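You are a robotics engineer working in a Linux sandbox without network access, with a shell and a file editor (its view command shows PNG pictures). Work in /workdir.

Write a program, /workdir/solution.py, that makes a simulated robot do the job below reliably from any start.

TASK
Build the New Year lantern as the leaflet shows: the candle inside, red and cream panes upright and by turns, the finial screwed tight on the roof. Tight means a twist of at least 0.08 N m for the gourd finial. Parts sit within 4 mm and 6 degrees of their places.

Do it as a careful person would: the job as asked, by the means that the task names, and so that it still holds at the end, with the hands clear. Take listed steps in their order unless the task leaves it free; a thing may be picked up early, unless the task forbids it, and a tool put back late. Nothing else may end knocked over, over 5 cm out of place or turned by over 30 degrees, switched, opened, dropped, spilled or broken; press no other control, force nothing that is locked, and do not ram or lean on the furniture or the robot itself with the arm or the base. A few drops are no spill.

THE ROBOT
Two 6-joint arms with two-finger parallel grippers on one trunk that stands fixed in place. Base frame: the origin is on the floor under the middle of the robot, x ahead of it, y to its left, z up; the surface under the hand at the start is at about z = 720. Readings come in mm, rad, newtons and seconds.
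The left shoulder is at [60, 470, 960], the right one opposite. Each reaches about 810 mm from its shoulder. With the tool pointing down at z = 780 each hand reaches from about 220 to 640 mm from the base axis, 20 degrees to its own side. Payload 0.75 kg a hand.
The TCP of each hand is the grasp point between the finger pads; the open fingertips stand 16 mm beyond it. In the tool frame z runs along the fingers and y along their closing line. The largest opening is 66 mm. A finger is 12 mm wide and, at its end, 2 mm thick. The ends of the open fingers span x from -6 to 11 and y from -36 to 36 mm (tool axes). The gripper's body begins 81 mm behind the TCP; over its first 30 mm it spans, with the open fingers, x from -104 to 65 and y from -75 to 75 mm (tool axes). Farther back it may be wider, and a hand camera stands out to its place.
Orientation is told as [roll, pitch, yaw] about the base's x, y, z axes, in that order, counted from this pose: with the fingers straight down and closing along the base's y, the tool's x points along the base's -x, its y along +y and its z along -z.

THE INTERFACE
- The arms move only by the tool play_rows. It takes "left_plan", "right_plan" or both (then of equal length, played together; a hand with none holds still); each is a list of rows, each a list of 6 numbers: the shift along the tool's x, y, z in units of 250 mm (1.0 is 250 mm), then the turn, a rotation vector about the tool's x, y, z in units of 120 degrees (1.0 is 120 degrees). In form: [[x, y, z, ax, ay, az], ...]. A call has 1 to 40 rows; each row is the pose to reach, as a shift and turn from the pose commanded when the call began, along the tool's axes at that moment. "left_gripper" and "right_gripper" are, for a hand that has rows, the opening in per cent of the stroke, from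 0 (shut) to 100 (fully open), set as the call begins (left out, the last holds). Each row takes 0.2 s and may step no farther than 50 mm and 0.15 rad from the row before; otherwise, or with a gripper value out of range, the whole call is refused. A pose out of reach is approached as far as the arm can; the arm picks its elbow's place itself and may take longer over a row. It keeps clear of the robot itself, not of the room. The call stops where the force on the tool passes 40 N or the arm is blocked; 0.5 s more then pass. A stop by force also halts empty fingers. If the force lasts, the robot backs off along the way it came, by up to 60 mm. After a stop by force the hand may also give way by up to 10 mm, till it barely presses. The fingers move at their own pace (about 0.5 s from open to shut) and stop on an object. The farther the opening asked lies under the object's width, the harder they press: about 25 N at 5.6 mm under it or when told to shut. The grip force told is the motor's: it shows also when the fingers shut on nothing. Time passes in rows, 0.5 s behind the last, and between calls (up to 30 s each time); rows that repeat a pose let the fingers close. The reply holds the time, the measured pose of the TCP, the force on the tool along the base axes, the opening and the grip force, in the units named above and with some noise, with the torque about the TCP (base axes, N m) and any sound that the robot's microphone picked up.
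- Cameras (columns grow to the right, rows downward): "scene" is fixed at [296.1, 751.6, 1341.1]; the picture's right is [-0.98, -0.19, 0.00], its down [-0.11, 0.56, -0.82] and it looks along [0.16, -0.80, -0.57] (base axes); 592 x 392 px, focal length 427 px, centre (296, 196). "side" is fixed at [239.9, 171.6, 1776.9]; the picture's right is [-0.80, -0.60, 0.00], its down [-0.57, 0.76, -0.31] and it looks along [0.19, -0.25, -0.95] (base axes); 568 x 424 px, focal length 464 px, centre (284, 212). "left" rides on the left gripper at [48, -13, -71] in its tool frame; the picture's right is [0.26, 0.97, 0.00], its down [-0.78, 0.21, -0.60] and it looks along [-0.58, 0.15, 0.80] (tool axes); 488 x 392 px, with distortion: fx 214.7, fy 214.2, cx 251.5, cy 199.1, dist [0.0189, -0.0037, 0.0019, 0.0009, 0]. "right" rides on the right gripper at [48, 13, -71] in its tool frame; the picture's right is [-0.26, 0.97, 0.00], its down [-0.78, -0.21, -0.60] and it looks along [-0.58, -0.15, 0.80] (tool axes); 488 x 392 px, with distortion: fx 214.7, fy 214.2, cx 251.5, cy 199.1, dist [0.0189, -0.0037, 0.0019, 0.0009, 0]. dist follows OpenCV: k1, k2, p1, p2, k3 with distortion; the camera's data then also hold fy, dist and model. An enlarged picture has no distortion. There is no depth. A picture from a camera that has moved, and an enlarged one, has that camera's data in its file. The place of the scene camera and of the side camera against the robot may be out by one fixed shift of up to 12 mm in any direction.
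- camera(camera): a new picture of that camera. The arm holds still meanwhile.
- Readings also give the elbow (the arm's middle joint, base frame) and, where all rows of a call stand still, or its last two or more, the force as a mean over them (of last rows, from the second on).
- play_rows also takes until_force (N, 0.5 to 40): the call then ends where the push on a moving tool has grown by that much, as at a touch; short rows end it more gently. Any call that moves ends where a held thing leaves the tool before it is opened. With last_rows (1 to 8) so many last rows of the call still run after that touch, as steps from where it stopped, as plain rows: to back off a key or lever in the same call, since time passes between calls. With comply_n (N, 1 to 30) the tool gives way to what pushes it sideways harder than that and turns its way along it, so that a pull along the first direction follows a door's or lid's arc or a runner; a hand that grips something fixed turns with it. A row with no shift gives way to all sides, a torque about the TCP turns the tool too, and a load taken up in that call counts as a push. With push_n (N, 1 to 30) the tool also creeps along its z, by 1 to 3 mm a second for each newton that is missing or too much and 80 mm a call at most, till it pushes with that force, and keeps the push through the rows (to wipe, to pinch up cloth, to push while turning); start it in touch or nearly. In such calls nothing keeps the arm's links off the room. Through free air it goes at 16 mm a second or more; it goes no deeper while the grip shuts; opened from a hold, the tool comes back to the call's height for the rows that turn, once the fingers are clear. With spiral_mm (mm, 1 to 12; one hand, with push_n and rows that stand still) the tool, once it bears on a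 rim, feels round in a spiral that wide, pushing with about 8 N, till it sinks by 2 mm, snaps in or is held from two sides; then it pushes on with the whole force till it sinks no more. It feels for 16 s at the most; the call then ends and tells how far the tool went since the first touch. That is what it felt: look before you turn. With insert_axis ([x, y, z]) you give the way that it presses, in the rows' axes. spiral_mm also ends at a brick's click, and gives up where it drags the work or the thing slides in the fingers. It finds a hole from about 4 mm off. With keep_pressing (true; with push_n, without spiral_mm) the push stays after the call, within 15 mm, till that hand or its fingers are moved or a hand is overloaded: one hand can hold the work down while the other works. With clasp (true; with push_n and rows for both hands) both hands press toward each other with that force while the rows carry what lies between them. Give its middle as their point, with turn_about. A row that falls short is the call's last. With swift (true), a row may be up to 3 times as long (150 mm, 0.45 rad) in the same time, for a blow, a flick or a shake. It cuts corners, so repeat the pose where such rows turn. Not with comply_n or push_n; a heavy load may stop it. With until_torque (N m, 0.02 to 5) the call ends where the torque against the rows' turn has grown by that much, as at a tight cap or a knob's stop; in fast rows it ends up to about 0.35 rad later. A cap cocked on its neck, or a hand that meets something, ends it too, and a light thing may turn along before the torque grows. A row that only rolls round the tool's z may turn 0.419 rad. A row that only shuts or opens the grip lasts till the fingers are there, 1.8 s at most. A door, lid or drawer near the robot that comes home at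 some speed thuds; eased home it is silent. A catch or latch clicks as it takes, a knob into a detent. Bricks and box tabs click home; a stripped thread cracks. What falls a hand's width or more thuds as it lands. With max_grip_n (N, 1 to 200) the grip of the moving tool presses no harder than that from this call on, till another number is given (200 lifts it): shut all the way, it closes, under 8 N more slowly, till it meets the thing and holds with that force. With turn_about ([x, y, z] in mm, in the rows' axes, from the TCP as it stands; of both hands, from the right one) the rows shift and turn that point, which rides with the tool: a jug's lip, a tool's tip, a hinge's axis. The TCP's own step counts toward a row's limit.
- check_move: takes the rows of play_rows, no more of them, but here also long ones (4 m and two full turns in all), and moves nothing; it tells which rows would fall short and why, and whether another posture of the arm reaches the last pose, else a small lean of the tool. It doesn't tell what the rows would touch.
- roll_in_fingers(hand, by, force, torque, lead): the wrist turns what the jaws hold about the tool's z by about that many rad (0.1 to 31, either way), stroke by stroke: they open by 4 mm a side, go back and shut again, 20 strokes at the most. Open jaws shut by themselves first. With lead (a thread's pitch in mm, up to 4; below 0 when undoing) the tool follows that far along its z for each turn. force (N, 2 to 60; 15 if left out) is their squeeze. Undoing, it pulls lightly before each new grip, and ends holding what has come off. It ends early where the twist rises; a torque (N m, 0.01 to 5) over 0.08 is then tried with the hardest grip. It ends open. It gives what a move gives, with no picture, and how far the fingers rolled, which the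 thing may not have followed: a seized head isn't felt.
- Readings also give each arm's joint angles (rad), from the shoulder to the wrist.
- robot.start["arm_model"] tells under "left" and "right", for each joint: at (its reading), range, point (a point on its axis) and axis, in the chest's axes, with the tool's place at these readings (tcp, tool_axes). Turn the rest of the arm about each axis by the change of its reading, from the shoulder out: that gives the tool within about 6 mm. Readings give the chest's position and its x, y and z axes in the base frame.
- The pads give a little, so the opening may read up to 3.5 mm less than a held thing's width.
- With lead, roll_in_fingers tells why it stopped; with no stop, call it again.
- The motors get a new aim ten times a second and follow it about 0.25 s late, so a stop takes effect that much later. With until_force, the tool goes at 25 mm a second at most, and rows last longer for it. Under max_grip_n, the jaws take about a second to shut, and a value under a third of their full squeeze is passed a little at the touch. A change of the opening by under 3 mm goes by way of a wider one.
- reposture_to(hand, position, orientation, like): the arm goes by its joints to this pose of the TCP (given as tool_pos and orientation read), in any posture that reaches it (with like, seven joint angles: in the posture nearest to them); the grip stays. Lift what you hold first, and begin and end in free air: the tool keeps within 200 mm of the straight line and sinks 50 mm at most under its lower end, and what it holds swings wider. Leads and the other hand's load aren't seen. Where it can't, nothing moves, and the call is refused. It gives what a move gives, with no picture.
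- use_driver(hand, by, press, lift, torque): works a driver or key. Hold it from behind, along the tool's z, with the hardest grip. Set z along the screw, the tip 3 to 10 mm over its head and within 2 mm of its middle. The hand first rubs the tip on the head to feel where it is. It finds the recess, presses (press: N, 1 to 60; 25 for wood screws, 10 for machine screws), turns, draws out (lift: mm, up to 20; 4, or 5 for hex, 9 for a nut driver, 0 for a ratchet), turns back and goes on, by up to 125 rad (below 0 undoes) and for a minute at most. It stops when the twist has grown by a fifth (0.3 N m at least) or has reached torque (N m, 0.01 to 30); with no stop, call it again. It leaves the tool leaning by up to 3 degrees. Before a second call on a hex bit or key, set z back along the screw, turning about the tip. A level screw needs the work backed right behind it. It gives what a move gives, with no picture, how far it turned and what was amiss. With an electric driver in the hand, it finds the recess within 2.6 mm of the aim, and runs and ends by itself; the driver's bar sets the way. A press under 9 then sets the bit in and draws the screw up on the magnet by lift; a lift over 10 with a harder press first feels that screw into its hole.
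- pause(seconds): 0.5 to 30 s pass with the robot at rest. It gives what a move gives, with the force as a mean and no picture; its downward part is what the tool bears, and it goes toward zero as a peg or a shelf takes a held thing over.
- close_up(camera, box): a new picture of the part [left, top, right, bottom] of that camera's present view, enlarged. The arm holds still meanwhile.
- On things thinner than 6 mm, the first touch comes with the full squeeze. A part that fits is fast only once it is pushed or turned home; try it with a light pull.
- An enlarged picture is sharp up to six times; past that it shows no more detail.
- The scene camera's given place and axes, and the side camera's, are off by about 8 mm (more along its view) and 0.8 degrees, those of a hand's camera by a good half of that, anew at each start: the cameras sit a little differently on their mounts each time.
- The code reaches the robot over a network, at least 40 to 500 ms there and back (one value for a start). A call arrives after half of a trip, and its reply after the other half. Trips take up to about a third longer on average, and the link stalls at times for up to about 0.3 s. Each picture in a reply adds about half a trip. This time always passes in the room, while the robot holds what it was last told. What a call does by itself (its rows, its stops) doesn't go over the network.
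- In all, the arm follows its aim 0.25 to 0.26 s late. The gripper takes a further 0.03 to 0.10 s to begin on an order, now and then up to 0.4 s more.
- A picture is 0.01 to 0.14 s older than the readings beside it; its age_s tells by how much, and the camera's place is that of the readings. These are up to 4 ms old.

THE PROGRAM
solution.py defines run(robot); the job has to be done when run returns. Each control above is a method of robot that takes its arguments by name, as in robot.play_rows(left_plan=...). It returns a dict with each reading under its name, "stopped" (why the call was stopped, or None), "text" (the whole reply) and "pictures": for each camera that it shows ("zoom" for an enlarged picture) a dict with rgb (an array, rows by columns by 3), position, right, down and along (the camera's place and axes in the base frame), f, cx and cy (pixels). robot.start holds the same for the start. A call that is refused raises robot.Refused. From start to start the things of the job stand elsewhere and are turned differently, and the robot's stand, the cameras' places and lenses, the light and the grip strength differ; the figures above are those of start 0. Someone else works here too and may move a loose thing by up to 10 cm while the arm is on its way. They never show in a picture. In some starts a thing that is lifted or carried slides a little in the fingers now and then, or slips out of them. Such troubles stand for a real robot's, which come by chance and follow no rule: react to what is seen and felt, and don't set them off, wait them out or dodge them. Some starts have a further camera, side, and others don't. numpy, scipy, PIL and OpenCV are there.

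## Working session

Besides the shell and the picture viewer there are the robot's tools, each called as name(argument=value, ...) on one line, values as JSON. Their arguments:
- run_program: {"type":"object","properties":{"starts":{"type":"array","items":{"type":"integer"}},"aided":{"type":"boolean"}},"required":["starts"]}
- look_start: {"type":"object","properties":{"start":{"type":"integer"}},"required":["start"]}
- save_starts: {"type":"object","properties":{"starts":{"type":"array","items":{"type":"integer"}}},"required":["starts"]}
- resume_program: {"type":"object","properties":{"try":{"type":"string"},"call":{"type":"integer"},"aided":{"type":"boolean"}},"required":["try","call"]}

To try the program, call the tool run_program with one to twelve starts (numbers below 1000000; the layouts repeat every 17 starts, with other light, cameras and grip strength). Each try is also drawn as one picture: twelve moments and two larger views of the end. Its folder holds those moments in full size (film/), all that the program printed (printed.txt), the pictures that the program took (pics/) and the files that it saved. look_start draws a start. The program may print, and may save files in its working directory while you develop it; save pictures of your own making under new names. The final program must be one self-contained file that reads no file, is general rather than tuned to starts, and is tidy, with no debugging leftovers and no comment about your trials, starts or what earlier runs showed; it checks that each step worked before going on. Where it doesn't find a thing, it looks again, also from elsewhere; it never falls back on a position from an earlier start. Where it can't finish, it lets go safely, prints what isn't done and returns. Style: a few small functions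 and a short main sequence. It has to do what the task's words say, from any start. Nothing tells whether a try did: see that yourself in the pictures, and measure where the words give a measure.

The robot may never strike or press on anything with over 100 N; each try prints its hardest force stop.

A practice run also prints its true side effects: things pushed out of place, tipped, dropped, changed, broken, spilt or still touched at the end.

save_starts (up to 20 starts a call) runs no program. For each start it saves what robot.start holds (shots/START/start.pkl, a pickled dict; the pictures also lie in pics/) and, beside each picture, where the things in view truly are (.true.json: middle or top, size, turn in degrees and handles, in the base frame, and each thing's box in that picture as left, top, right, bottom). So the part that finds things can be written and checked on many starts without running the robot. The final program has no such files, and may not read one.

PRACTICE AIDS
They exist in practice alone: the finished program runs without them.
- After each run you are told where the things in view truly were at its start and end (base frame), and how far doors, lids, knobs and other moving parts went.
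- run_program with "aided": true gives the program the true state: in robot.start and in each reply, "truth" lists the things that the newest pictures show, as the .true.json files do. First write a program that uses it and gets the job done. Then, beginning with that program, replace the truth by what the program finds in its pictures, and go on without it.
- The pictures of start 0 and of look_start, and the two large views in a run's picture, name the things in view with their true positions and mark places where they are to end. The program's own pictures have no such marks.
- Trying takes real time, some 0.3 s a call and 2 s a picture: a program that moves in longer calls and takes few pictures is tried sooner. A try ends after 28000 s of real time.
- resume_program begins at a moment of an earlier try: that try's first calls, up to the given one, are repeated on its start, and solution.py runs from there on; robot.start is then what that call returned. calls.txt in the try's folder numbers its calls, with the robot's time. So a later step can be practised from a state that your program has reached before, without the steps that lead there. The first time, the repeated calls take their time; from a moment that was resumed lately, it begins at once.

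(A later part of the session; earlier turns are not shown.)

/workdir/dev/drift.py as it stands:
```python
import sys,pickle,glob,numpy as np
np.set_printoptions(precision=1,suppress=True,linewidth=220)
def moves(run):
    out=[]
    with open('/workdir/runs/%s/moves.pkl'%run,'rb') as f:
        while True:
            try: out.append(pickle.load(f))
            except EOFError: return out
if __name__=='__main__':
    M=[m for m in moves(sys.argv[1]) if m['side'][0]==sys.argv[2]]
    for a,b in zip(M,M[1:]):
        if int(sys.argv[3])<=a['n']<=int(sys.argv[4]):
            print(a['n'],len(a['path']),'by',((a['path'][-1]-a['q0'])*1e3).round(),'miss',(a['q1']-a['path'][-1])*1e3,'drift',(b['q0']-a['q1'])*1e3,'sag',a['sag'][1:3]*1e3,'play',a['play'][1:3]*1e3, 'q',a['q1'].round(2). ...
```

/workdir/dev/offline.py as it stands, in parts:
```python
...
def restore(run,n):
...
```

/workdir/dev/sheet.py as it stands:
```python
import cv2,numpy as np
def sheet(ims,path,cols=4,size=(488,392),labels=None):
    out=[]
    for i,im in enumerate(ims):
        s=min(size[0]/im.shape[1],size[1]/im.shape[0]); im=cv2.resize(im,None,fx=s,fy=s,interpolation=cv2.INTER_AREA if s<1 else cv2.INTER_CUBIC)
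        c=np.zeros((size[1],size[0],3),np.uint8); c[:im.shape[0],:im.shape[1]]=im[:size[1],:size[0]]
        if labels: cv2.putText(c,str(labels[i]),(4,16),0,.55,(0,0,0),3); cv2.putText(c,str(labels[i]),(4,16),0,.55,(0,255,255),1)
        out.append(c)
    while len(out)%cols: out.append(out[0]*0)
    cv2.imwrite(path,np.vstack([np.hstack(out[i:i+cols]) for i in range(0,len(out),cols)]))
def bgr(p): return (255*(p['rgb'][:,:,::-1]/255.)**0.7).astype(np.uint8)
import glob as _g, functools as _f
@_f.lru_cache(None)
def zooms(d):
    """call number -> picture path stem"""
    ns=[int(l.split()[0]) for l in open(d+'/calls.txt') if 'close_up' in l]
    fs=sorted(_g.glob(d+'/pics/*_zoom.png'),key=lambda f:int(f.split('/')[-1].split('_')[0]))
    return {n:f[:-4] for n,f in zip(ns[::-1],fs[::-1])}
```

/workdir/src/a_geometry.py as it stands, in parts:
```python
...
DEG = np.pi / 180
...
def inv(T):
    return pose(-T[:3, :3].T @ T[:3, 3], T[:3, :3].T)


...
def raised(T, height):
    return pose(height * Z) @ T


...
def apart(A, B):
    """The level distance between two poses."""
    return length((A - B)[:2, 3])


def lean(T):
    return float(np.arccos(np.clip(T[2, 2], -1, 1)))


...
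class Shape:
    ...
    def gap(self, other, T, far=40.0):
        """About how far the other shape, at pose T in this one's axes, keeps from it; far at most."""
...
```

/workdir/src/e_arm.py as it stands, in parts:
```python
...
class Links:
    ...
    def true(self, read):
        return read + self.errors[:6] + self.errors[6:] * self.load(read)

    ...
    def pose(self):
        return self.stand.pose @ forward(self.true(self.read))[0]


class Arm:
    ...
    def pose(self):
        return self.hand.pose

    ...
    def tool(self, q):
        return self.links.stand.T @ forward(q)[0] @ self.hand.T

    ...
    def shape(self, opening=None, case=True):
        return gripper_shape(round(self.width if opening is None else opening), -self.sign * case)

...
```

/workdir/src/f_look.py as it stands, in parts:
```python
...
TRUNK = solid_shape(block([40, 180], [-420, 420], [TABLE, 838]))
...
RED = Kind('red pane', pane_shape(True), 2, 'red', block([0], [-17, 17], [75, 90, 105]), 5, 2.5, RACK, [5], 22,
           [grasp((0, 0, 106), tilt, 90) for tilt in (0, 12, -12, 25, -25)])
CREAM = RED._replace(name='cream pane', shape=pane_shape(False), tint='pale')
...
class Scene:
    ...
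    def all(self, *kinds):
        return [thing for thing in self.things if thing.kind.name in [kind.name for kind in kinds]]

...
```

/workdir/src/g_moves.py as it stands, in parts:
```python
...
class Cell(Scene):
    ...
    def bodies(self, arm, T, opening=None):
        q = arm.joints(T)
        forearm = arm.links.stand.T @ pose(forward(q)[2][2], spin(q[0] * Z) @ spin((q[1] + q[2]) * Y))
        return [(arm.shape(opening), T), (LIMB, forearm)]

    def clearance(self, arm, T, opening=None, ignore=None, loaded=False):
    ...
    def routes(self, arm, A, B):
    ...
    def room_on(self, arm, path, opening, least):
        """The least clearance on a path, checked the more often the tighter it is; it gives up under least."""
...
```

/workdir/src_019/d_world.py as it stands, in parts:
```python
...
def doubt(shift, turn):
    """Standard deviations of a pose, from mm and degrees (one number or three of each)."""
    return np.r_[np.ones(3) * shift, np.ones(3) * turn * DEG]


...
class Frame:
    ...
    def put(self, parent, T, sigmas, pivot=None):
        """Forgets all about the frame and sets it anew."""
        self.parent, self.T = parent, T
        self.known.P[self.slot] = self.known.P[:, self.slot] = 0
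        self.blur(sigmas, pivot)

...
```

```bash
cd /workdir && cat > dev/t_knock.py <<'E'
import sys
sys.path.insert(0,'/workdir/dev')
from offline import *
from drift import moves
np.set_printoptions(precision=2,suppress=True,linewidth=200)
for run,n in [('023_start12',248),('023_start13',252),('023_start11',256),('023_start1',339),('023_start10',347)]:
    ns=sorted(int(f.split('_')[-1][:-4]) for f in glob.glob('runs/%s/state_*.pkl'%run)); k=[x for x in ns if x<n][-1]
    s=restore(run,k); m=[m for m in moves(run) if m['n']==n-1][0]; arm=s.right
    print(run,k,len(m['path']),m['held'])
    T0=arm.tool(arm.links.true(m['q0']))
    pane=min(s.all(RED,CREAM),key=lambda t:apart(t.pose,T0))
    H=inv(T0)@raised(pane.pose,45)
    for i,q in enumerate([m['q0']]+list(m['path'])):
        T=arm.tool(arm.links.true(q)); P=T@H
        g=[(pane.shape.gap(t.shape,inv(P)@t.pose),t.kind.name) for t in s.things if t is not pane and t.found]
        h=[(arm.shape().gap(t.shape,inv(T)@t.pose),t.kind.name) for t in s.things if t is not pane and t.found]
        print(i,T[:3,3].round(),'foot',P[:3,3].round(),'lean %.0f'%(lean(P)/DEG),'%.0f %s'%min(g),'| %.0f %s'%min(h),q)
E
python3 dev/t_knock.py 2>&1 | head -70
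```

```text
023_start12 240 20 red pane
0 [ 435. -365.  886.] foot [ 443. -368.  771.] lean 2 32 cream pane | 34 cream pane [ 0.26  0.4   1.71  0.05  0.96 -1.3 ]
1 [ 435. -362.  887.] foot [ 443. -365.  771.] lean 2 35 cream pane | 34 cream pane [ 0.27  0.4   1.7   0.05  0.97 -1.29]
2 [ 436. -354.  890.] foot [ 443. -357.  774.] lean 2 40 base | 36 cream pane [ 0.29  0.41  1.69  0.05  0.98 -1.25]
3 [ 437. -342.  893.] foot [ 444. -345.  778.] lean 2 40 base | 38 cream pane [ 0.32  0.42  1.66  0.05  1.   -1.2 ]
4 [ 437. -325.  899.] foot [ 444. -328.  783.] lean 2 40 base | 40 base [ 0.35  0.43  1.63  0.05  1.02 -1.13]
5 [ 436. -305.  905.] foot [ 443. -308.  789.] lean 2 40 base | 40 base [ 0.4   0.44  1.59  0.05  1.06 -1.04]
6 [ 434. -282.  912.] foot [ 440. -285.  796.] lean 2 40 base | 40 base [ 0.45  0.45  1.54  0.05  1.09 -0.94]
7 [ 429. -256.  920.] foot [ 434. -260.  805.] lean 2 40 base | 40 base [ 0.51  0.47  1.49  0.05  1.13 -0.83]
8 [ 421. -229.  929.] foot [ 426. -232.  813.] lean 2 40 base | 40 base [ 0.58  0.48  1.43  0.05  1.18 -0.71]
9 [ 411. -202.  939.] foot [ 415. -205.  823.] lean 1 40 base | 40 base [ 0.64  0.5   1.37  0.05  1.22 -0.59]
10 [ 398. -174.  948.] foot [ 402. -177.  832.] lean 1 40 base | 40 base [ 0.71  0.51  1.32  0.05  1.27 -0.47]
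11 [ 382. -147.  958.] foot [ 386. -151.  842.] lean 1 40 base | 40 base [ 0.77  0.53  1.26  0.05  1.31 -0.34]
12 [ 365. -122.  967.] foot [ 367. -126.  851.] lean 1 16 post | 40 base [ 0.84  0.55  1.2   0.05  1.35 -0.22]
13 [ 346. -100.  976.] foot [ 348. -103.  860.] lean 1 -2 post | 40 base [ 0.9   0.56  1.14  0.05  1.4  -0.11]
14 [326. -80. 985.] foot [328. -84. 869.] lean 1 10 red pane | 40 base [0.96 0.58 1.09 0.05 1.44 0.  ]
15 [307. -63. 993.] foot [308. -67. 877.] lean 1 20 red pane | 40 base [1.01 0.59 1.04 0.05 1.47 0.1 ]
16 [289. -49. 999.] foot [290. -53. 883.] lean 1 27 post | 40 base [1.06 0.6  1.   0.05 1.51 0.19]
17 [ 274.  -39. 1005.] foot [275. -43. 889.] lean 0 20 post | 40 base [1.1  0.61 0.97 0.05 1.53 0.26]
18 [ 262.  -31. 1009.] foot [262. -36. 893.] lean 0 11 post | 40 base [1.13 0.62 0.94 0.05 1.55 0.32]
19 [ 254.  -27. 1012.] foot [254. -31. 896.] lean 0 11 post | 40 base [1.15 0.63 0.93 0.05 1.56 0.35]
20 [ 251.  -25. 1013.] foot [252. -30. 897.] lean 0 11 post | 40 base [1.15 0.63 0.92 0.05 1.57 0.36]
023_start13 244 17 red pane
0 [ 441. -315.  885.] foot [ 447. -318.  770.] lean 2 32 cream pane | 33 cream pane [ 0.37  0.48  1.59  0.06  1.05 -1.14]
1 [ 441. -312.  887.] foot [ 446. -314.  771.] lean 2 36 cream pane | 35 cream pane [ 0.37  0.48  1.59  0.06  1.06 -1.13]
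2 [ 439. -303.  890.] foot [ 444. -305.  774.] lean 2 40 base | 38 cream pane [ 0.4   0.48  1.57  0.06  1.07 -1.1 ]
3 [ 435. -288.  895.] foot [ 440. -291.  779.] lean 2 40 base | 40 base [ 0.43  0.48  1.55  0.07  1.09 -1.05]
4 [ 430. -270.  902.] foot [ 435. -272.  786.] lean 2 40 base | 40 base [ 0.48  0.48  1.52  0.07  1.12 -0.99]
5 [ 422. -248.  910.] foot [ 426. -250.  794.] lean 2 40 base | 40 base [ 0.53  0.48  1.49  0.07  1.16 -0.92]
6 [ 411. -224.  919.] foot [ 415. -226.  804.] lean 2 40 base | 40 base [ 0.59  0.49  1.45  0.07  1.19 -0.84]
7 [ 397. -199.  930.] foot [ 401. -201.  814.] lean 1 40 base | 40 base [ 0.65  0.49  1.41  0.07  1.24 -0.76]
8 [ 381. -174.  940.] foot [ 383. -176.  825.] lean 1 40 base | 40 base [ 0.72  0.49  1.37  0.08  1.28 -0.67]
9 [ 362. -150.  951.] foot [ 364. -152.  836.] lean 1 19 post | 40 base [ 0.79  0.49  1.33  0.08  1.32 -0.58]
10 [ 341. -128.  963.] foot [ 342. -130.  847.] lean 1 -3 post | 40 base [ 0.86  0.49  1.29  0.08  1.37 -0.49]
11 [ 319. -109.  973.] foot [ 320. -110.  858.] lean 0 14 post | 40 base [ 0.92  0.49  1.25  0.09  1.41 -0.4 ]
12 [298. -92. 983.] foot [298. -94. 868.] lean 0 21 post | 40 base [ 0.98  0.5   1.21  0.09  1.45 -0.32]
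13 [277. -79. 992.] foot [277. -81. 876.] lean 0 30 post | 40 base [ 1.03  0.5   1.18  0.09  1.48 -0.25]
14 [ 260.  -69. 1000.] foot [259. -71. 884.] lean 0 21 post | 40 base [ 1.08  0.5   1.15  0.09  1.51 -0.19]
15 [ 246.  -62. 1006.] foot [245. -64. 890.] lean 0 9 post | 40 base [ 1.11  0.5   1.13  0.09  1.53 -0.15]
16 [ 237.  -57. 1009.] foot [236. -60. 894.] lean 1 10 post | 40 base [ 1.13  0.5   1.12  0.1   1.54 -0.12]
17 [ 234.  -56. 1011.] foot [233. -58. 895.] lean 1 11 post | 40 base [ 1.14  0.5   1.11  0.1   1.55 -0.11]
023_start11 248 23 red pane
0 [ 440. -360.  886.] foot [ 448. -363.  771.] lean 2 33 cream pane | 35 cream pane [ 0.25  0.42  1.68  0.07  1.   -1.24]
1 [ 440. -358.  887.] foot [ 448. -361.  771.] lean 2 35 cream pane | 34 cream pane [ 0.26  0.42  1.68  0.07  1.01 -1.23]
2 [ 441. -352.  888.] foot [ 449. -355.  773.] lean 2 40 base | 35 cream pane [ 0.27  0.43  1.67  0.07  1.02 -1.2 ]
3 [ 442. -343.  891.] foot [ 449. -346.  776.] lean 2 40 base | 38 cream pane [ 0.29  0.43  1.64  0.07  1.03 -1.15]
4 [ 442. -330.  895.] foot [ 450. -333.  780.] lean 2 40 base | 38 cream pane [ 0.32  0.44  1.62  0.07  1.05 -1.09]
5 [ 443. -314.  900.] foot [ 449. -317.  785.] lean 2 40 base | 40 base [ 0.36  0.45  1.58  0.07  1.08 -1.01]
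6 [ 442. -296.  906.] foot [ 448. -298.  791.] lean 2 40 cream pane | 40 base [ 0.4   0.47  1.54  0.07  1.11 -0.92]
7 [ 440. -275.  913.] foot [ 445. -278.  797.] lean 2 40 base | 40 base [ 0.44  0.48  1.5   0.07  1.14 -0.82]
8 [ 436. -252.  920.] foot [ 441. -255.  804.] lean 2 40 base | 40 base [ 0.49  0.49  1.45  0.07  1.18 -0.71]
9 [ 430. -229.  927.] foot [ 435. -232.  812.] lean 1 40 base | 40 base [ 0.55  0.51  1.39  0.07  1.22 -0.59]
10 [ 422. -204.  935.] foot [ 426. -207.  820.] lean 1 40 base | 40 base [ 0.6   0.53  1.34  0.07  1.26 -0.47]
11 [ 412. -180.  943.] foot [ 415. -183.  828.] lean 1 40 base | 40 base [ 0.66  0.54  1.29  0.07  1.3  -0.35]
12 [ 400. -156.  952.] foot [ 402. -159.  836.] lean 1 40 base | 40 base [ 0.71  0.56  1.23  0.07  1.34 -0.22]
13 [ 386. -133.  960.] foot [ 388. -136.  844.] lean 1 35 red pane | 40 base [ 0.77  0.58  1.18  0.07  1.38 -0.1 ]
14 [ 370. -111.  968.] foot [ 372. -114.  853.] lean 1 14 post | 40 base [0.83 0.59 1.12 0.07 1.42 0.02]
15 [354. -91. 976.] foot [355. -95. 860.] lean 1 -2 post | 40 base [0.88 0.61 1.07 0.07 1.46 0.14]
16 [337. -74. 983.] foot [337. -77. 868.] lean 1 4 red pane | 40 base [0.93 0.62 1.02 0.07 1.5  0.25]
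17 [320. -58. 990.] foot [320. -62. 874.] lean 0 8 post | 40 base [0.98 0.64 0.98 0.07 1.53 0.35]
18 [304. -45. 996.] foot [304. -49. 880.] lean 0 14 post | 40 base [1.02 0.65 0.94 0.07 1.56 0.44]
19 [ 290.  -35. 1001.] foot [289. -39. 886.] lean 0 22 post | 40 base [1.05 0.66 0.9  0.08 1.59 0.52]
20 [ 278.  -27. 1005.] foot [277. -31. 890.] lean 0 12 post | 40 base [1.08 0.67 0.87 0.08 1.61 0.59]
21 [ 269.  -21. 1009.] foot [268. -25. 893.] lean 0 8 post | 40 base [1.1  0.68 0.85 0.08 1.63 0.63]
22 [ 263.  -17. 1011.] foot [262. -22. 895.] lean 0 10 post | 40 base [1.12 0.68 0.84 0.08 1.64 0.66]
23 [ 261.  -16. 1011.] foot [260. -20. 896.] lean 0 11 post | 40 base [1.12 0.68 0.83 0.08 1.64 0.67]
023_start1 329 27 cream pane
0 [ 488. -180.  887.] foot [ 493. -179.  771.] lean 3 33 cream pane | 40 base [ 0.55  0.74  1.19  0.13  1.04 -1.12]
1 [ 487. -179.  887.] foot [ 492. -178.  771.] lean 3 34 cream pane | 40 base [ 0.55  0.74  1.19  0.13  1.05 -1.11]
2 [ 486. -177.  889.] foot [ 490. -176.  773.] lean 2 37 cream pane | 40 base [ 0.56  0.73  1.19  0.12  1.05 -1.08]
```

```bash
cd /workdir && cat > dev/t_knock.py <<'E'
import sys
sys.path.insert(0,'/workdir/dev')
from offline import *
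from drift import moves
np.set_printoptions(precision=2,suppress=True,linewidth=200)
for run,n in [('023_start12',248),('023_start13',252),('023_start11',256),('023_start1',339),('023_start10',347)]:
    ns=sorted(int(f.split('_')[-1][:-4]) for f in glob.glob('runs/%s/state_*.pkl'%run)); k=[x for x in ns if x<n][-1]
    s=restore(run,k); m=[m for m in moves(run) if m['n']==n-1][0]; arm=s.right
    print(run,k,len(m['path']),m['held'])
    arm.links.read=m['q0']; arm.width=3.8
    T0=arm.pose
    pane=min(s.all(RED,CREAM),key=lambda t:apart(t.pose,T0))
    pane.put(arm.hand,inv(T0)@raised(pane.pose,45),doubt(1,1)); arm.held=pane
    B=arm.tool(arm.links.true(m['path'][-1]))
    print('ends',s.clearance(arm,T0,3.8,loaded=True),s.clearance(arm,B,3.8,loaded=True), 'left at',s.left.pose[:3,3])
    for T in T0,B:
        own=s.bodies(arm,T,3.8)+[(pane.shape,T@pane.T)]
        rest=[(t.shape,t.pose,0,t.kind.name) for t in s.things if t is not pane]+[(sh,P,15,'other%d'%i) for i,(sh,P) in enumerate(s.bodies(s.left,s.left.pose))]+[(TRUNK,pose(),8,'trunk')]
        print(sorted((round(sh.gap(o,inv(S)@P)-mg,1),i,nm) for i,(sh,S) in enumerate(own) for o,P,mg,nm in rest)[:3])
    print([round(s.room_on(arm,p,3.8,-np.inf),1) for p in s.routes(arm,T0,B)])
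E
python3 dev/t_knock.py 2>&1 | head -70
```

```text
023_start12 240 20 red pane
ends 25.0 0.10718237100024908 left at [ 215.28   95.6  1001.59]
[(25.0, 0, 'other0'), (25.0, 0, 'other1'), (25.0, 1, 'other0')]
[(np.float64(0.1), 0, 'other0'), (np.float64(11.2), 2, 'post'), (np.float64(12.3), 2, 'post')]
[np.float64(-2.4), np.float64(2.0), np.float64(-5.2), np.float64(-5.2), np.float64(-4.9), np.float64(-4.9), np.float64(0.8), np.float64(-4.6), np.float64(-5.2), np.float64(-4.9), np.float64(-4.9)]
023_start13 244 17 red pane
ends 25.0 -2.340672102380424 left at [ 214.38   94.29 1001.04]
[(25.0, 0, 'other0'), (25.0, 0, 'other1'), (25.0, 1, 'other0')]
[(np.float64(-2.3), 0, 'other0'), (np.float64(10.6), 2, 'post'), (np.float64(12.3), 2, 'post')]
[np.float64(-2.7), np.float64(-0.5), np.float64(-2.0), np.float64(-2.5), np.float64(-2.0), np.float64(-2.0), np.float64(-2.3), np.float64(-2.4), np.float64(-2.5), np.float64(-2.4), np.float64(-2.0)]
023_start11 248 23 red pane
ends 25.0 -7.580031598346494 left at [ 214.16   86.06 1000.69]
[(25.0, 0, 'other0'), (25.0, 0, 'other1'), (25.0, 1, 'other0')]
[(np.float64(-7.6), 0, 'other0'), (np.float64(11.0), 2, 'post'), (np.float64(11.7), 2, 'post')]
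[np.float64(-6.0), np.float64(-7.0), np.float64(-12.4), np.float64(-11.7), np.float64(-11.7), np.float64(-12.2), np.float64(-4.2), np.float64(-12.1), np.float64(-11.7), np.float64(-11.7), np.float64(-11.7)]
023_start1 329 27 cream pane
ends 25.0 -1.8040476303407758 left at [ 211.76  100.41 1002.19]
[(25.0, 0, 'other0'), (25.0, 0, 'other1'), (25.0, 1, 'other0')]
[(np.float64(-1.8), 0, 'other0'), (np.float64(10.5), 2, 'post'), (np.float64(11.2), 2, 'post')]
[np.float64(-2.9), np.float64(-1.5), np.float64(-7.6), np.float64(-7.2), np.float64(-7.2), np.float64(-7.2), np.float64(-1.0), np.float64(-7.6), np.float64(-7.3), np.float64(-7.3), np.float64(-7.3)]
023_start10 339 27 cream pane
ends 25.0 -0.8467204063568943 left at [ 211.34   96.11 1002.34]
[(25.0, 0, 'other0'), (25.0, 0, 'other1'), (25.0, 1, 'other0')]
[(np.float64(-0.8), 0, 'other0'), (np.float64(11.1), 2, 'post'), (np.float64(12.1), 2, 'post')]
[np.float64(-3.3), np.float64(0.1), np.float64(-7.5), np.float64(-7.2), np.float64(-7.2), np.float64(-7.2), np.float64(-0.1), np.float64(-6.7), np.float64(-7.2), np.float64(-7.2), np.float64(-7.2)]
```

```bash
cd /workdir && for s in 12 16 6; do grep -n -B14 -A22 'FAILED' runs/023_start$s/log.txt | grep -v '   thing' | cut -c1-200 | head -50; echo ------; done
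```

```text
888-[455 776 1356]   travel l [671. 162. 797.] err [-1.4  0.9 -0.6] [-0.1 -0.1  0.1] q [-0.43  1.19  0.78 -0.14  0.54  0.15] cpu 0.1
889-[456 776 1357]     measure l finial16 score 0.55 amount 153 f 761 moved [-0.6  1.2  0.2] [ 0.1  0.3 -0. ] sd [2.2 1.7 2.2] [0.6 0.6 0.3]
890-[457 779 1361]      move l 9 by [  1. 102. -19. -22. -76.  22.] miss [ 0.2 -3.1  4.6  7.8 -1.  -5.5]
891-[458 779 1363]     measure l finial16 score 0.56 amount 149 f 736 moved [-0.3 -0.1 -0.6] [-0.1  0.2 -0. ] sd [1.  0.5 0.8] [0.4 0.5 0.3]
892-[458 779 1363]    steer l finial16 True before [ 0.3  0.8 -0.7] [-0.2  0.1  0.1] after [ 0.1  0.9 -1.4] [-0.3 -0.   0.1]
893-[458 779 1363]   steered True
894-[459 781 1366]   grip l 0 width 23.8 force 32.3 moved [-0.2 -1.3 -0.4] [0.3 0.1 0. ]
895-[461 785 1374]     measure l finial16 score 0.57 amount 126 f 699 moved [ 0.6 -0.4 -1.4] [0.1 0.6 0.1] sd [1.6 0.9 1.6] [1.3 2.  0.7]
896-[461 785 1374]   lifted finial16 True pad in thing [-0.5  0.3 12.3] lean 1.0
897-[462 789 1381]      move l 10 by [-394.   64.   80. -493.  -39.  752.] miss [ 2.2 -1.2  6.3 -0.5  1.2  2.1]
898-[462 789 1381]   travel l [459. -64. 782.] err [2.8 0.4 0. ] [ 0.1  0.3 -0.1] q [-0.82  1.18  0.86 -0.61  0.58  0.89] cpu 0.2
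899-[463 789 1382]     measure l finial16 score 0.57 amount 128 f 682 moved [-0.5  0.1  0.3] [-0.2  0.2  0.1] sd [2.  1.2 2. ] [1.7 2.7 0.9]
900-[465 795 1392]   grip l 42 width 41.6 force 0.0 moved [ 2.5 -0.8  0.8] [ 0.1  0.3 -0.3]
901-[466 798 1395]      move l 9 by [  -0. -110.   28.   80.   68.  -92.] miss [ 0.4 -4.8  8.6 -5.4 -4.1  8.9]
902:[466 798 1396] FAILED Traceback (most recent call last):
903-  File "solution.py", line 1642, in logged
904-    try: step()
905-         ~~~~^^
906-  File "solution.py", line 1419, in fetch_finial
907-    self.attempt(self.carry, self.left, self.finial, min(plans, key=lambda plan: plan.cost))
908-    ~~~~~~~~~~~~^^^^^^^^^^^^^^^^^^^^^^^^^^^^^^^^^^^^^^^^^^^^^^^^^^^^^^^^^^^^^^^^^^^^^^^^^^^^
909-  File "solution.py", line 1558, in <lambda>
910-    setattr(cls, name, lambda *a, **k: f(old, *a, **k))
911-                                       ~^^^^^^^^^^^^^^
912-  File "solution.py", line 1669, in _
913-    return old(s, act, arm, thing, *a)
914-  File "solution.py", line 1116, in attempt
915-    return action(arm, thing, *details)
916-  File "solution.py", line 1666, in act
917-    try: return action(*a)
918-                ~~~~~~^^^^
919-  File "solution.py", line 1236, in carry
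920-    self.stand(arm, thing)
921-    ~~~~~~~~~~^^^^^^^^^^^^
922-  File "solution.py", line 1224, in stand
923-    self.view(arm, thing.pose[:3, 3], 280)
924-    ~~~~~~~~~^^^^^^^^^^^^^^^^^^^^^^^^^^^^^
------
921-[481 842 1430]   plan l tilt 38 z 11 q [-0.41  1.2   0.97  0.64  0.43 -0.92] goal [460.03 -73.   720.  ] [-0.91  1.27  0.85 -0.23  0.38  0.32]
922-[482 852 1441]   travel l [672. 257. 797.] err [-2.1 -0.7 -0.6] [ 0.1 -0.3 -0.1] q [-0.42  1.1   0.97  0.59  0.56 -0.82] cpu 0.1
923-[483 852 1443]     measure l finial16 score 0.54 amount 150 f 777 moved [-0.4  0.6  0.5] [-0.3  0.   0. ] sd [2.2 1.4 2.2] [0.6 0.6 0.4]
924-[484 855 1446]      move l 9 by [   2.  103.  -11.   90.  -75. -102.] miss [ -2.6   2.1  -5.9   7.8   7.1 -12.1]
925-[485 855 1448]     measure l finial16 score 0.55 amount 149 f 742 moved [ 0.1 -0.  -0.6] [-0.3  0.1 -0. ] sd [1.1 0.4 0.8] [0.4 0.5 0.4]
926-[485 855 1448]    steer l finial16 True before [-0.7 -0.6 -0.1] [-0.3 -0.1 -0.2] after [-0.9 -0.7 -0.9] [-0.4 -0.1 -0.1]
927-[485 855 1448]   steered True
928-[486 857 1450]   grip l 0 width 24.0 force 33.5 moved [-0.5 -0.2 -0.1] [ 0.1 -0.   0.2]
929-[488 861 1458]     measure l finial16 score 0.55 amount 127 f 711 moved [-0.4 -0.  -1.4] [-0.2  0.5  0. ] sd [1.8 0.3 1.6] [0.6 2.3 0.7]
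930-[488 861 1458]   lifted finial16 True pad in thing [ 0.38 -0.04 12.3 ] lean 0.2
931-[489 866 1466]   travel l [458. -70. 782.] err [ 0.6 -2.5 -0.8] [-0.2 -0.2  0.1] q [-0.92  1.18  0.87 -0.15  0.48  0.28] cpu 0.2
932-[490 866 1467]     measure l finial16 score 0.63 amount 129 f 686 moved [-0.4 -0.1  0.2] [-0.4  0.6  0.1] sd [2.3 0.4 2. ] [0.8 3.1 0.9]
933-[492 872 1480]   grip l 42 width 42.0 force 0.1 moved [-1.2  0.4 -0.1] [-0.1 -0.3  0.1]
934-[493 875 1484]      move l 9 by [   0. -104.   27.   43.   75.  -46.] miss [-0.   3.3 -5.3 -1.8  1.2  3. ]
935:[493 875 1485] FAILED Traceback (most recent call last):
936-  File "solution.py", line 1642, in logged
937-    try: step()
938-         ~~~~^^
939-  File "solution.py", line 1419, in fetch_finial
940-    self.attempt(self.carry, self.left, self.finial, min(plans, key=lambda plan: plan.cost))
941-    ~~~~~~~~~~~~^^^^^^^^^^^^^^^^^^^^^^^^^^^^^^^^^^^^^^^^^^^^^^^^^^^^^^^^^^^^^^^^^^^^^^^^^^^^
942-  File "solution.py", line 1558, in <lambda>
943-    setattr(cls, name, lambda *a, **k: f(old, *a, **k))
944-                                       ~^^^^^^^^^^^^^^
945-  File "solution.py", line 1669, in _
946-    return old(s, act, arm, thing, *a)
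947-  File "solution.py", line 1116, in attempt
948-    return action(arm, thing, *details)
949-  File "solution.py", line 1666, in act
950-    try: return action(*a)
951-                ~~~~~~^^^^
952-  File "solution.py", line 1236, in carry
953-    self.stand(arm, thing)
954-    ~~~~~~~~~~^^^^^^^^^^^^
955-  File "solution.py", line 1224, in stand
956-    self.view(arm, thing.pose[:3, 3], 280)
957-    ~~~~~~~~~^^^^^^^^^^^^^^^^^^^^^^^^^^^^^
------
919-[471 891 1443]      move l 6 by [  2.  72. -26.  55. -51. -52.] miss [  0.8  -1.6  -6.7 -12.3   5.6  12. ]
920-[472 891 1445]     measure l finial16 score 0.56 amount 154 f 668 moved [ 0.6  0.1 -0.6] [ 0.1 -0.3  0. ] sd [1.  0.5 0.6] [0.4 0.5 0.3]
921-[472 891 1445]    steer l finial16 True before [-3.1  0.3 -0.8] [ 0.  -0.1 -0.1] after [-3.3  0.2 -1.5] [ 0.1  0.  -0.2]
922-[473 893 1446]      move l 2 by [ -1.   4.   4.  24.  -7. -22.] miss [ 0.3 -1.1  1.4  9.4 -0.1 -8.6]
923-[474 893 1447]     measure l finial16 score 0.58 amount 153 f 686 moved [-0.3  0.2 -0. ] [-0.2  0.   0. ] sd [0.9 0.4 0.4] [0.4 0.4 0.3]
924-[474 893 1447]    steer l finial16 True before [-0.2  0.6 -0.2] [-0.1 -0.   0. ] after [-0.3  0.5 -0.2] [-0.2 -0.   0.1]
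925-[474 893 1447]   steered True
926-[475 895 1451]   grip l 0 width 13.9 force 21.5 moved [-0.3  0.1 -0. ] [-0.1  0.2 -0.1]
927-[477 900 1459]     measure l finial16 score 0.63 amount 130 f 638 moved [-0.4  0.3 -0.4] [ 0.8  1.4 -0. ] sd [1.9 1.1 1.6] [1.3 2.  0.6]
928-[477 900 1459]   lifted finial16 True pad in thing [-0.25  0.11 31.39] lean 1.7
929-[478 906 1469]   travel l [457. -86. 800.] err [-0.4  0.8 -0.2] [ 0.  -0.1  0.3] q [-0.84  1.17  0.96 -1.22  0.43  1.52] cpu 0.2
930-[479 906 1470]     measure l finial16 score 0.66 amount 131 f 619 moved [-0. -0. -0.] [-0.5 -0.9 -0. ] sd [2.4 1.4 2. ] [1.7 2.7 0.9]
931-[481 912 1481]   grip l 42 width 42.0 force 0.1 moved [-0.7  0.1 -0.2] [-0.  -0.1  0.1]
932-[482 915 1483]      move l 6 by [   0.  -68.   26.   98.   13. -106.] miss [ 0.4 -0.7  1.1 11.5  1.4 -7.9]
933:[482 915 1484] FAILED Traceback (most recent call last):
934-  File "solution.py", line 1642, in logged
935-    try: step()
936-         ~~~~^^
937-  File "solution.py", line 1419, in fetch_finial
938-    self.attempt(self.carry, self.left, self.finial, min(plans, key=lambda plan: plan.cost))
939-    ~~~~~~~~~~~~^^^^^^^^^^^^^^^^^^^^^^^^^^^^^^^^^^^^^^^^^^^^^^^^^^^^^^^^^^^^^^^^^^^^^^^^^^^^
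940-  File "solution.py", line 1558, in <lambda>
941-    setattr(cls, name, lambda *a, **k: f(old, *a, **k))
942-                                       ~^^^^^^^^^^^^^^
943-  File "solution.py", line 1669, in _
944-    return old(s, act, arm, thing, *a)
945-  File "solution.py", line 1116, in attempt
946-    return action(arm, thing, *details)
947-  File "solution.py", line 1666, in act
948-    try: return action(*a)
949-                ~~~~~~^^^^
950-  File "solution.py", line 1236, in carry
951-    self.stand(arm, thing)
952-    ~~~~~~~~~~^^^^^^^^^^^^
953-  File "solution.py", line 1224, in stand
954-    self.view(arm, thing.pose[:3, 3], 280)
955-    ~~~~~~~~~^^^^^^^^^^^^^^^^^^^^^^^^^^^^^
------
```

```bash
cd /workdir && for s in 1 10; do grep -E 'STEP|AUDIT|FITTED|FAILED|FIND' runs/023_start$s/log.txt | tail -22 | cut -c1-420; echo; done
```

```text
[287 445 732] FITTED True red pane8 at [236.41 -37.38 801.56] in host [-52.42  30.76  19.85] off 0.5 lean 1.2
[329 510 848] FITTED True red pane9 at [ 291.1  -127.03  801.62] in host [ -0.05 -60.5   19.35] off 0.1 lean 0.7
[366 564 947] FITTED True cream pane13 at [281.01   5.81 802.3 ] in host [ 0.09 60.57 20.46] off 0.1 lean 0.1
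[394 607 1030] FITTED True cream pane11 at [354.99 -69.81 802.26] in host [ 52.26 -30.69  20.2 ] off 0.5 lean 0.7
[420 645 1109] FITTED True cream pane12 at [254.2  -95.25 802.15] in host [-52.95 -30.64  20.18] off 0.6 lean 1.0
[421 645 1110] AUDIT put_panes base [302.0, -56.0, 739.0] -105.0 [('post', 70.0, 813.0, 0), ('post', 70.6, 813.0, 0), ('post', 69.4, 813.0, 0), ('post', 70.3, 813.0, 0), ('post', 69.4, 813.0, 0), ('post', 70.7, 813.0, 0), ('battery candle', 0.0, 776.0, 0), ('red pane', 65.1, 802.0, 4), ('cream pane', 61.4, 802.0, 0), ('red pane', 60.2, 802.0, 0), ('cream pane', 60.9, 802.0, 0), ('red pane', 65.0, 802.0, 4), ('cream p
[421 645 1110] STEP put_crown
[447 689 1189] FITTED True crown14 at [296.36 -53.35 876.43] in host [ -0.27  -0.04 147.47] off 0.3 lean 0.3
[448 689 1190] AUDIT put_crown base [302.0, -56.0, 739.0] -105.0 [('post', 70.0, 813.0, 0), ('post', 70.6, 813.0, 0), ('post', 69.4, 813.0, 0), ('post', 70.3, 813.0, 0), ('post', 69.4, 813.0, 0), ('post', 70.7, 813.0, 0), ('crown', 1.0, 877.0, 0), ('battery candle', 0.0, 776.0, 0), ('red pane', 65.1, 802.0, 4), ('cream pane', 61.4, 802.0, 0), ('red pane', 60.2, 802.0, 0), ('cream pane', 59.9, 802.0, 0), ('red pane', 
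[448 689 1190] STEP put_roof
[470 729 1268] FITTED True roof15 at [296.64 -53.15 917.21] in host [ 0.07 -0.25  9.14] off 0.3 lean 0.2
[471 729 1269] AUDIT put_roof base [302.0, -56.0, 739.0] -105.0 [('post', 70.0, 813.0, 0), ('post', 70.6, 813.0, 0), ('post', 69.4, 813.0, 0), ('post', 70.3, 813.0, 0), ('post', 69.4, 813.0, 0), ('post', 70.7, 813.0, 0), ('crown', 1.0, 877.0, 0), ('battery candle', 0.0, 776.0, 0), ('red pane', 65.1, 802.0, 4), ('cream pane', 61.4, 802.0, 0), ('red pane', 60.2, 802.0, 0), ('cream pane', 60.9, 802.0, 0), ('red pane', 6
[471 729 1269] STEP fetch_finial
[492 789 1371] AUDIT fetch_finial base [302.0, -56.0, 739.0] -105.0 [('post', 72.2, 813.0, 4), ('post', 70.5, 813.0, 3), ('post', 71.6, 813.0, 2), ('post', 70.3, 813.0, 0), ('post', 68.2, 813.0, 2), ('post', 71.4, 813.0, 1), ('crown', 6.4, 886.0, 7), ('battery candle', 0.0, 776.0, 0), ('red pane', 65.1, 802.0, 4), ('cream pane', 61.4, 802.0, 0), ('red pane', 60.2, 802.0, 0), ('cream pane', 60.9, 802.0, 0), ('red pane
[492 789 1371] STEP put_finial
[509 817 1434] FAILED Traceback (most recent call last):
[517 840 1473] AUDIT put_finial base [302.0, -56.0, 739.0] -105.0 [('post', 72.2, 813.0, 4), ('post', 70.5, 813.0, 3), ('post', 71.6, 813.0, 2), ('post', 70.3, 813.0, 0), ('post', 68.2, 813.0, 2), ('post', 71.4, 813.0, 1), ('crown', 6.4, 886.0, 7), ('battery candle', 0.0, 776.0, 0), ('red pane', 65.1, 802.0, 4), ('cream pane', 61.4, 802.0, 0), ('red pane', 60.2, 802.0, 0), ('cream pane', 60.9, 802.0, 0), ('red pane',
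[517 840 1473] STEP put_finial
[534 858 1518] FAILED Traceback (most recent call last):
[543 882 1555] AUDIT put_finial base [302.0, -56.0, 739.0] -105.0 [('post', 72.2, 813.0, 4), ('post', 70.5, 813.0, 3), ('post', 71.6, 813.0, 2), ('post', 70.3, 813.0, 0), ('post', 68.2, 813.0, 2), ('post', 71.4, 813.0, 1), ('crown', 6.4, 886.0, 7), ('battery candle', 0.0, 776.0, 0), ('red pane', 65.1, 802.0, 4), ('cream pane', 61.4, 802.0, 0), ('red pane', 60.2, 802.0, 0), ('cream pane', 60.9, 802.0, 0), ('red pane',
[543 882 1555] STEP withdraw
[546 895 1572] AUDIT withdraw base [302.0, -56.0, 739.0] -105.0 [('post', 72.2, 813.0, 4), ('post', 70.5, 813.0, 3), ('post', 71.6, 813.0, 2), ('post', 70.3, 813.0, 0), ('post', 68.2, 813.0, 2), ('post', 71.4, 813.0, 1), ('crown', 6.4, 886.0, 7), ('battery candle', 0.0, 776.0, 0), ('red pane', 65.1, 802.0, 4), ('cream pane', 61.4, 802.0, 0), ('red pane', 60.2, 802.0, 0), ('cream pane', 60.9, 802.0, 0), ('red pane', 6

[309 526 891] FITTED True red pane8 at [240.23 -38.61 801.02] in host [-52.71  30.62  20.36] off 0.4 lean 0.4
[339 580 984] FITTED True red pane9 at [ 294.08 -128.51  800.84] in host [ -0.06 -60.19  19.89] off 0.4 lean 0.7
[369 633 1083] FITTED True cream pane13 at [282.31   6.71 801.64] in host [-0.26 61.57 20.78] off 1.0 lean 0.2
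[397 677 1174] FITTED True cream pane11 at [356.77 -68.65 801.6 ] in host [ 52.7  -30.54  20.76] off 0.3 lean 0.1
[439 744 1309] FITTED True cream pane12 at [256.73 -93.67 801.92] in host [-53.  -30.5  20.9] off 0.5 lean 2.5
[440 744 1310] AUDIT put_panes base [302.0, -52.0, 739.0] -104.0 [('post', 70.7, 813.0, 0), ('post', 70.1, 813.0, 0), ('post', 70.6, 813.0, 0), ('post', 69.6, 813.0, 0), ('post', 70.3, 813.0, 0), ('post', 69.3, 813.0, 0), ('battery candle', 0.0, 776.0, 0), ('red pane', 56.6, 802.0, 4), ('cream pane', 60.9, 802.0, 0), ('red pane', 60.9, 802.0, 0), ('cream pane', 61.4, 802.0, 0), ('red pane', 60.2, 802.0, 0), ('cream p
[440 744 1310] STEP put_crown
[462 790 1401] FITTED True crown14 at [299.05 -53.67 876.54] in host [  0.39  -0.87 148.63] off 0.9 lean 0.1
[463 790 1402] AUDIT put_crown base [302.0, -52.0, 739.0] -104.0 [('post', 70.0, 813.0, 0), ('post', 70.1, 813.0, 0), ('post', 70.6, 813.0, 0), ('post', 69.6, 813.0, 0), ('post', 70.1, 813.0, 0), ('post', 69.3, 813.0, 0), ('crown', 1.0, 877.0, 0), ('battery candle', 0.0, 776.0, 0), ('red pane', 56.6, 802.0, 4), ('cream pane', 60.9, 802.0, 0), ('red pane', 60.9, 802.0, 0), ('cream pane', 61.4, 802.0, 0), ('red pane', 
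[463 790 1402] STEP put_roof
[483 834 1489] FITTED True roof15 at [299.13 -53.09 917.33] in host [0.06 0.44 9.1 ] off 0.4 lean 0.1
[484 834 1491] AUDIT put_roof base [302.0, -52.0, 739.0] -104.0 [('post', 70.0, 813.0, 0), ('post', 70.1, 813.0, 0), ('post', 70.6, 813.0, 0), ('post', 69.6, 813.0, 0), ('post', 70.3, 813.0, 0), ('post', 69.3, 813.0, 0), ('crown', 0.0, 877.0, 0), ('battery candle', 0.0, 776.0, 0), ('red pane', 56.6, 802.0, 4), ('cream pane', 59.9, 802.0, 0), ('red pane', 60.9, 802.0, 0), ('cream pane', 61.4, 802.0, 0), ('red pane', 6
[484 834 1491] STEP fetch_finial
[505 898 1591] AUDIT fetch_finial base [302.0, -52.0, 739.0] -104.0 [('post', 73.0, 813.0, 4), ('post', 68.0, 813.0, 4), ('post', 71.8, 813.0, 2), ('post', 69.6, 813.0, 0), ('post', 69.1, 813.0, 1), ('post', 71.4, 813.0, 2), ('crown', 6.3, 886.0, 8), ('battery candle', 0.0, 776.0, 0), ('red pane', 56.6, 802.0, 4), ('cream pane', 59.9, 802.0, 0), ('red pane', 60.9, 802.0, 0), ('cream pane', 61.4, 802.0, 0), ('red pane
[505 898 1591] STEP put_finial
[520 926 1651] FAILED Traceback (most recent call last):
[528 951 1689] AUDIT put_finial base [302.0, -52.0, 739.0] -104.0 [('post', 73.0, 813.0, 4), ('post', 68.0, 813.0, 4), ('post', 71.8, 813.0, 2), ('post', 69.6, 813.0, 0), ('post', 69.1, 813.0, 1), ('post', 71.4, 813.0, 2), ('crown', 6.3, 886.0, 8), ('battery candle', 0.0, 776.0, 0), ('red pane', 56.6, 802.0, 4), ('cream pane', 59.9, 802.0, 0), ('red pane', 60.9, 802.0, 0), ('cream pane', 61.4, 802.0, 0), ('red pane',
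[528 951 1689] STEP put_finial
[543 972 1744] FAILED Traceback (most recent call last):
[553 1009 1808] AUDIT put_finial base [302.0, -52.0, 739.0] -104.0 [('post', 73.0, 813.0, 4), ('post', 68.0, 813.0, 4), ('post', 71.8, 813.0, 2), ('post', 69.6, 813.0, 0), ('post', 69.1, 813.0, 1), ('post', 71.4, 813.0, 2), ('crown', 6.3, 886.0, 8), ('battery candle', 0.0, 776.0, 0), ('red pane', 56.6, 802.0, 4), ('cream pane', 59.9, 802.0, 0), ('red pane', 60.9, 802.0, 0), ('cream pane', 61.4, 802.0, 0), ('red pane'
[553 1009 1808] STEP withdraw
[556 1022 1826] AUDIT withdraw base [302.0, -52.0, 739.0] -104.0 [('post', 73.0, 813.0, 4), ('post', 68.0, 813.0, 4), ('post', 71.8, 813.0, 2), ('post', 69.6, 813.0, 0), ('post', 69.1, 813.0, 1), ('post', 71.4, 813.0, 2), ('crown', 6.3, 886.0, 8), ('battery candle', 0.0, 776.0, 0), ('red pane', 56.6, 802.0, 4), ('cream pane', 59.9, 802.0, 0), ('red pane', 60.9, 802.0, 0), ('cream pane', 61.4, 802.0, 0), ('red pane', 
```

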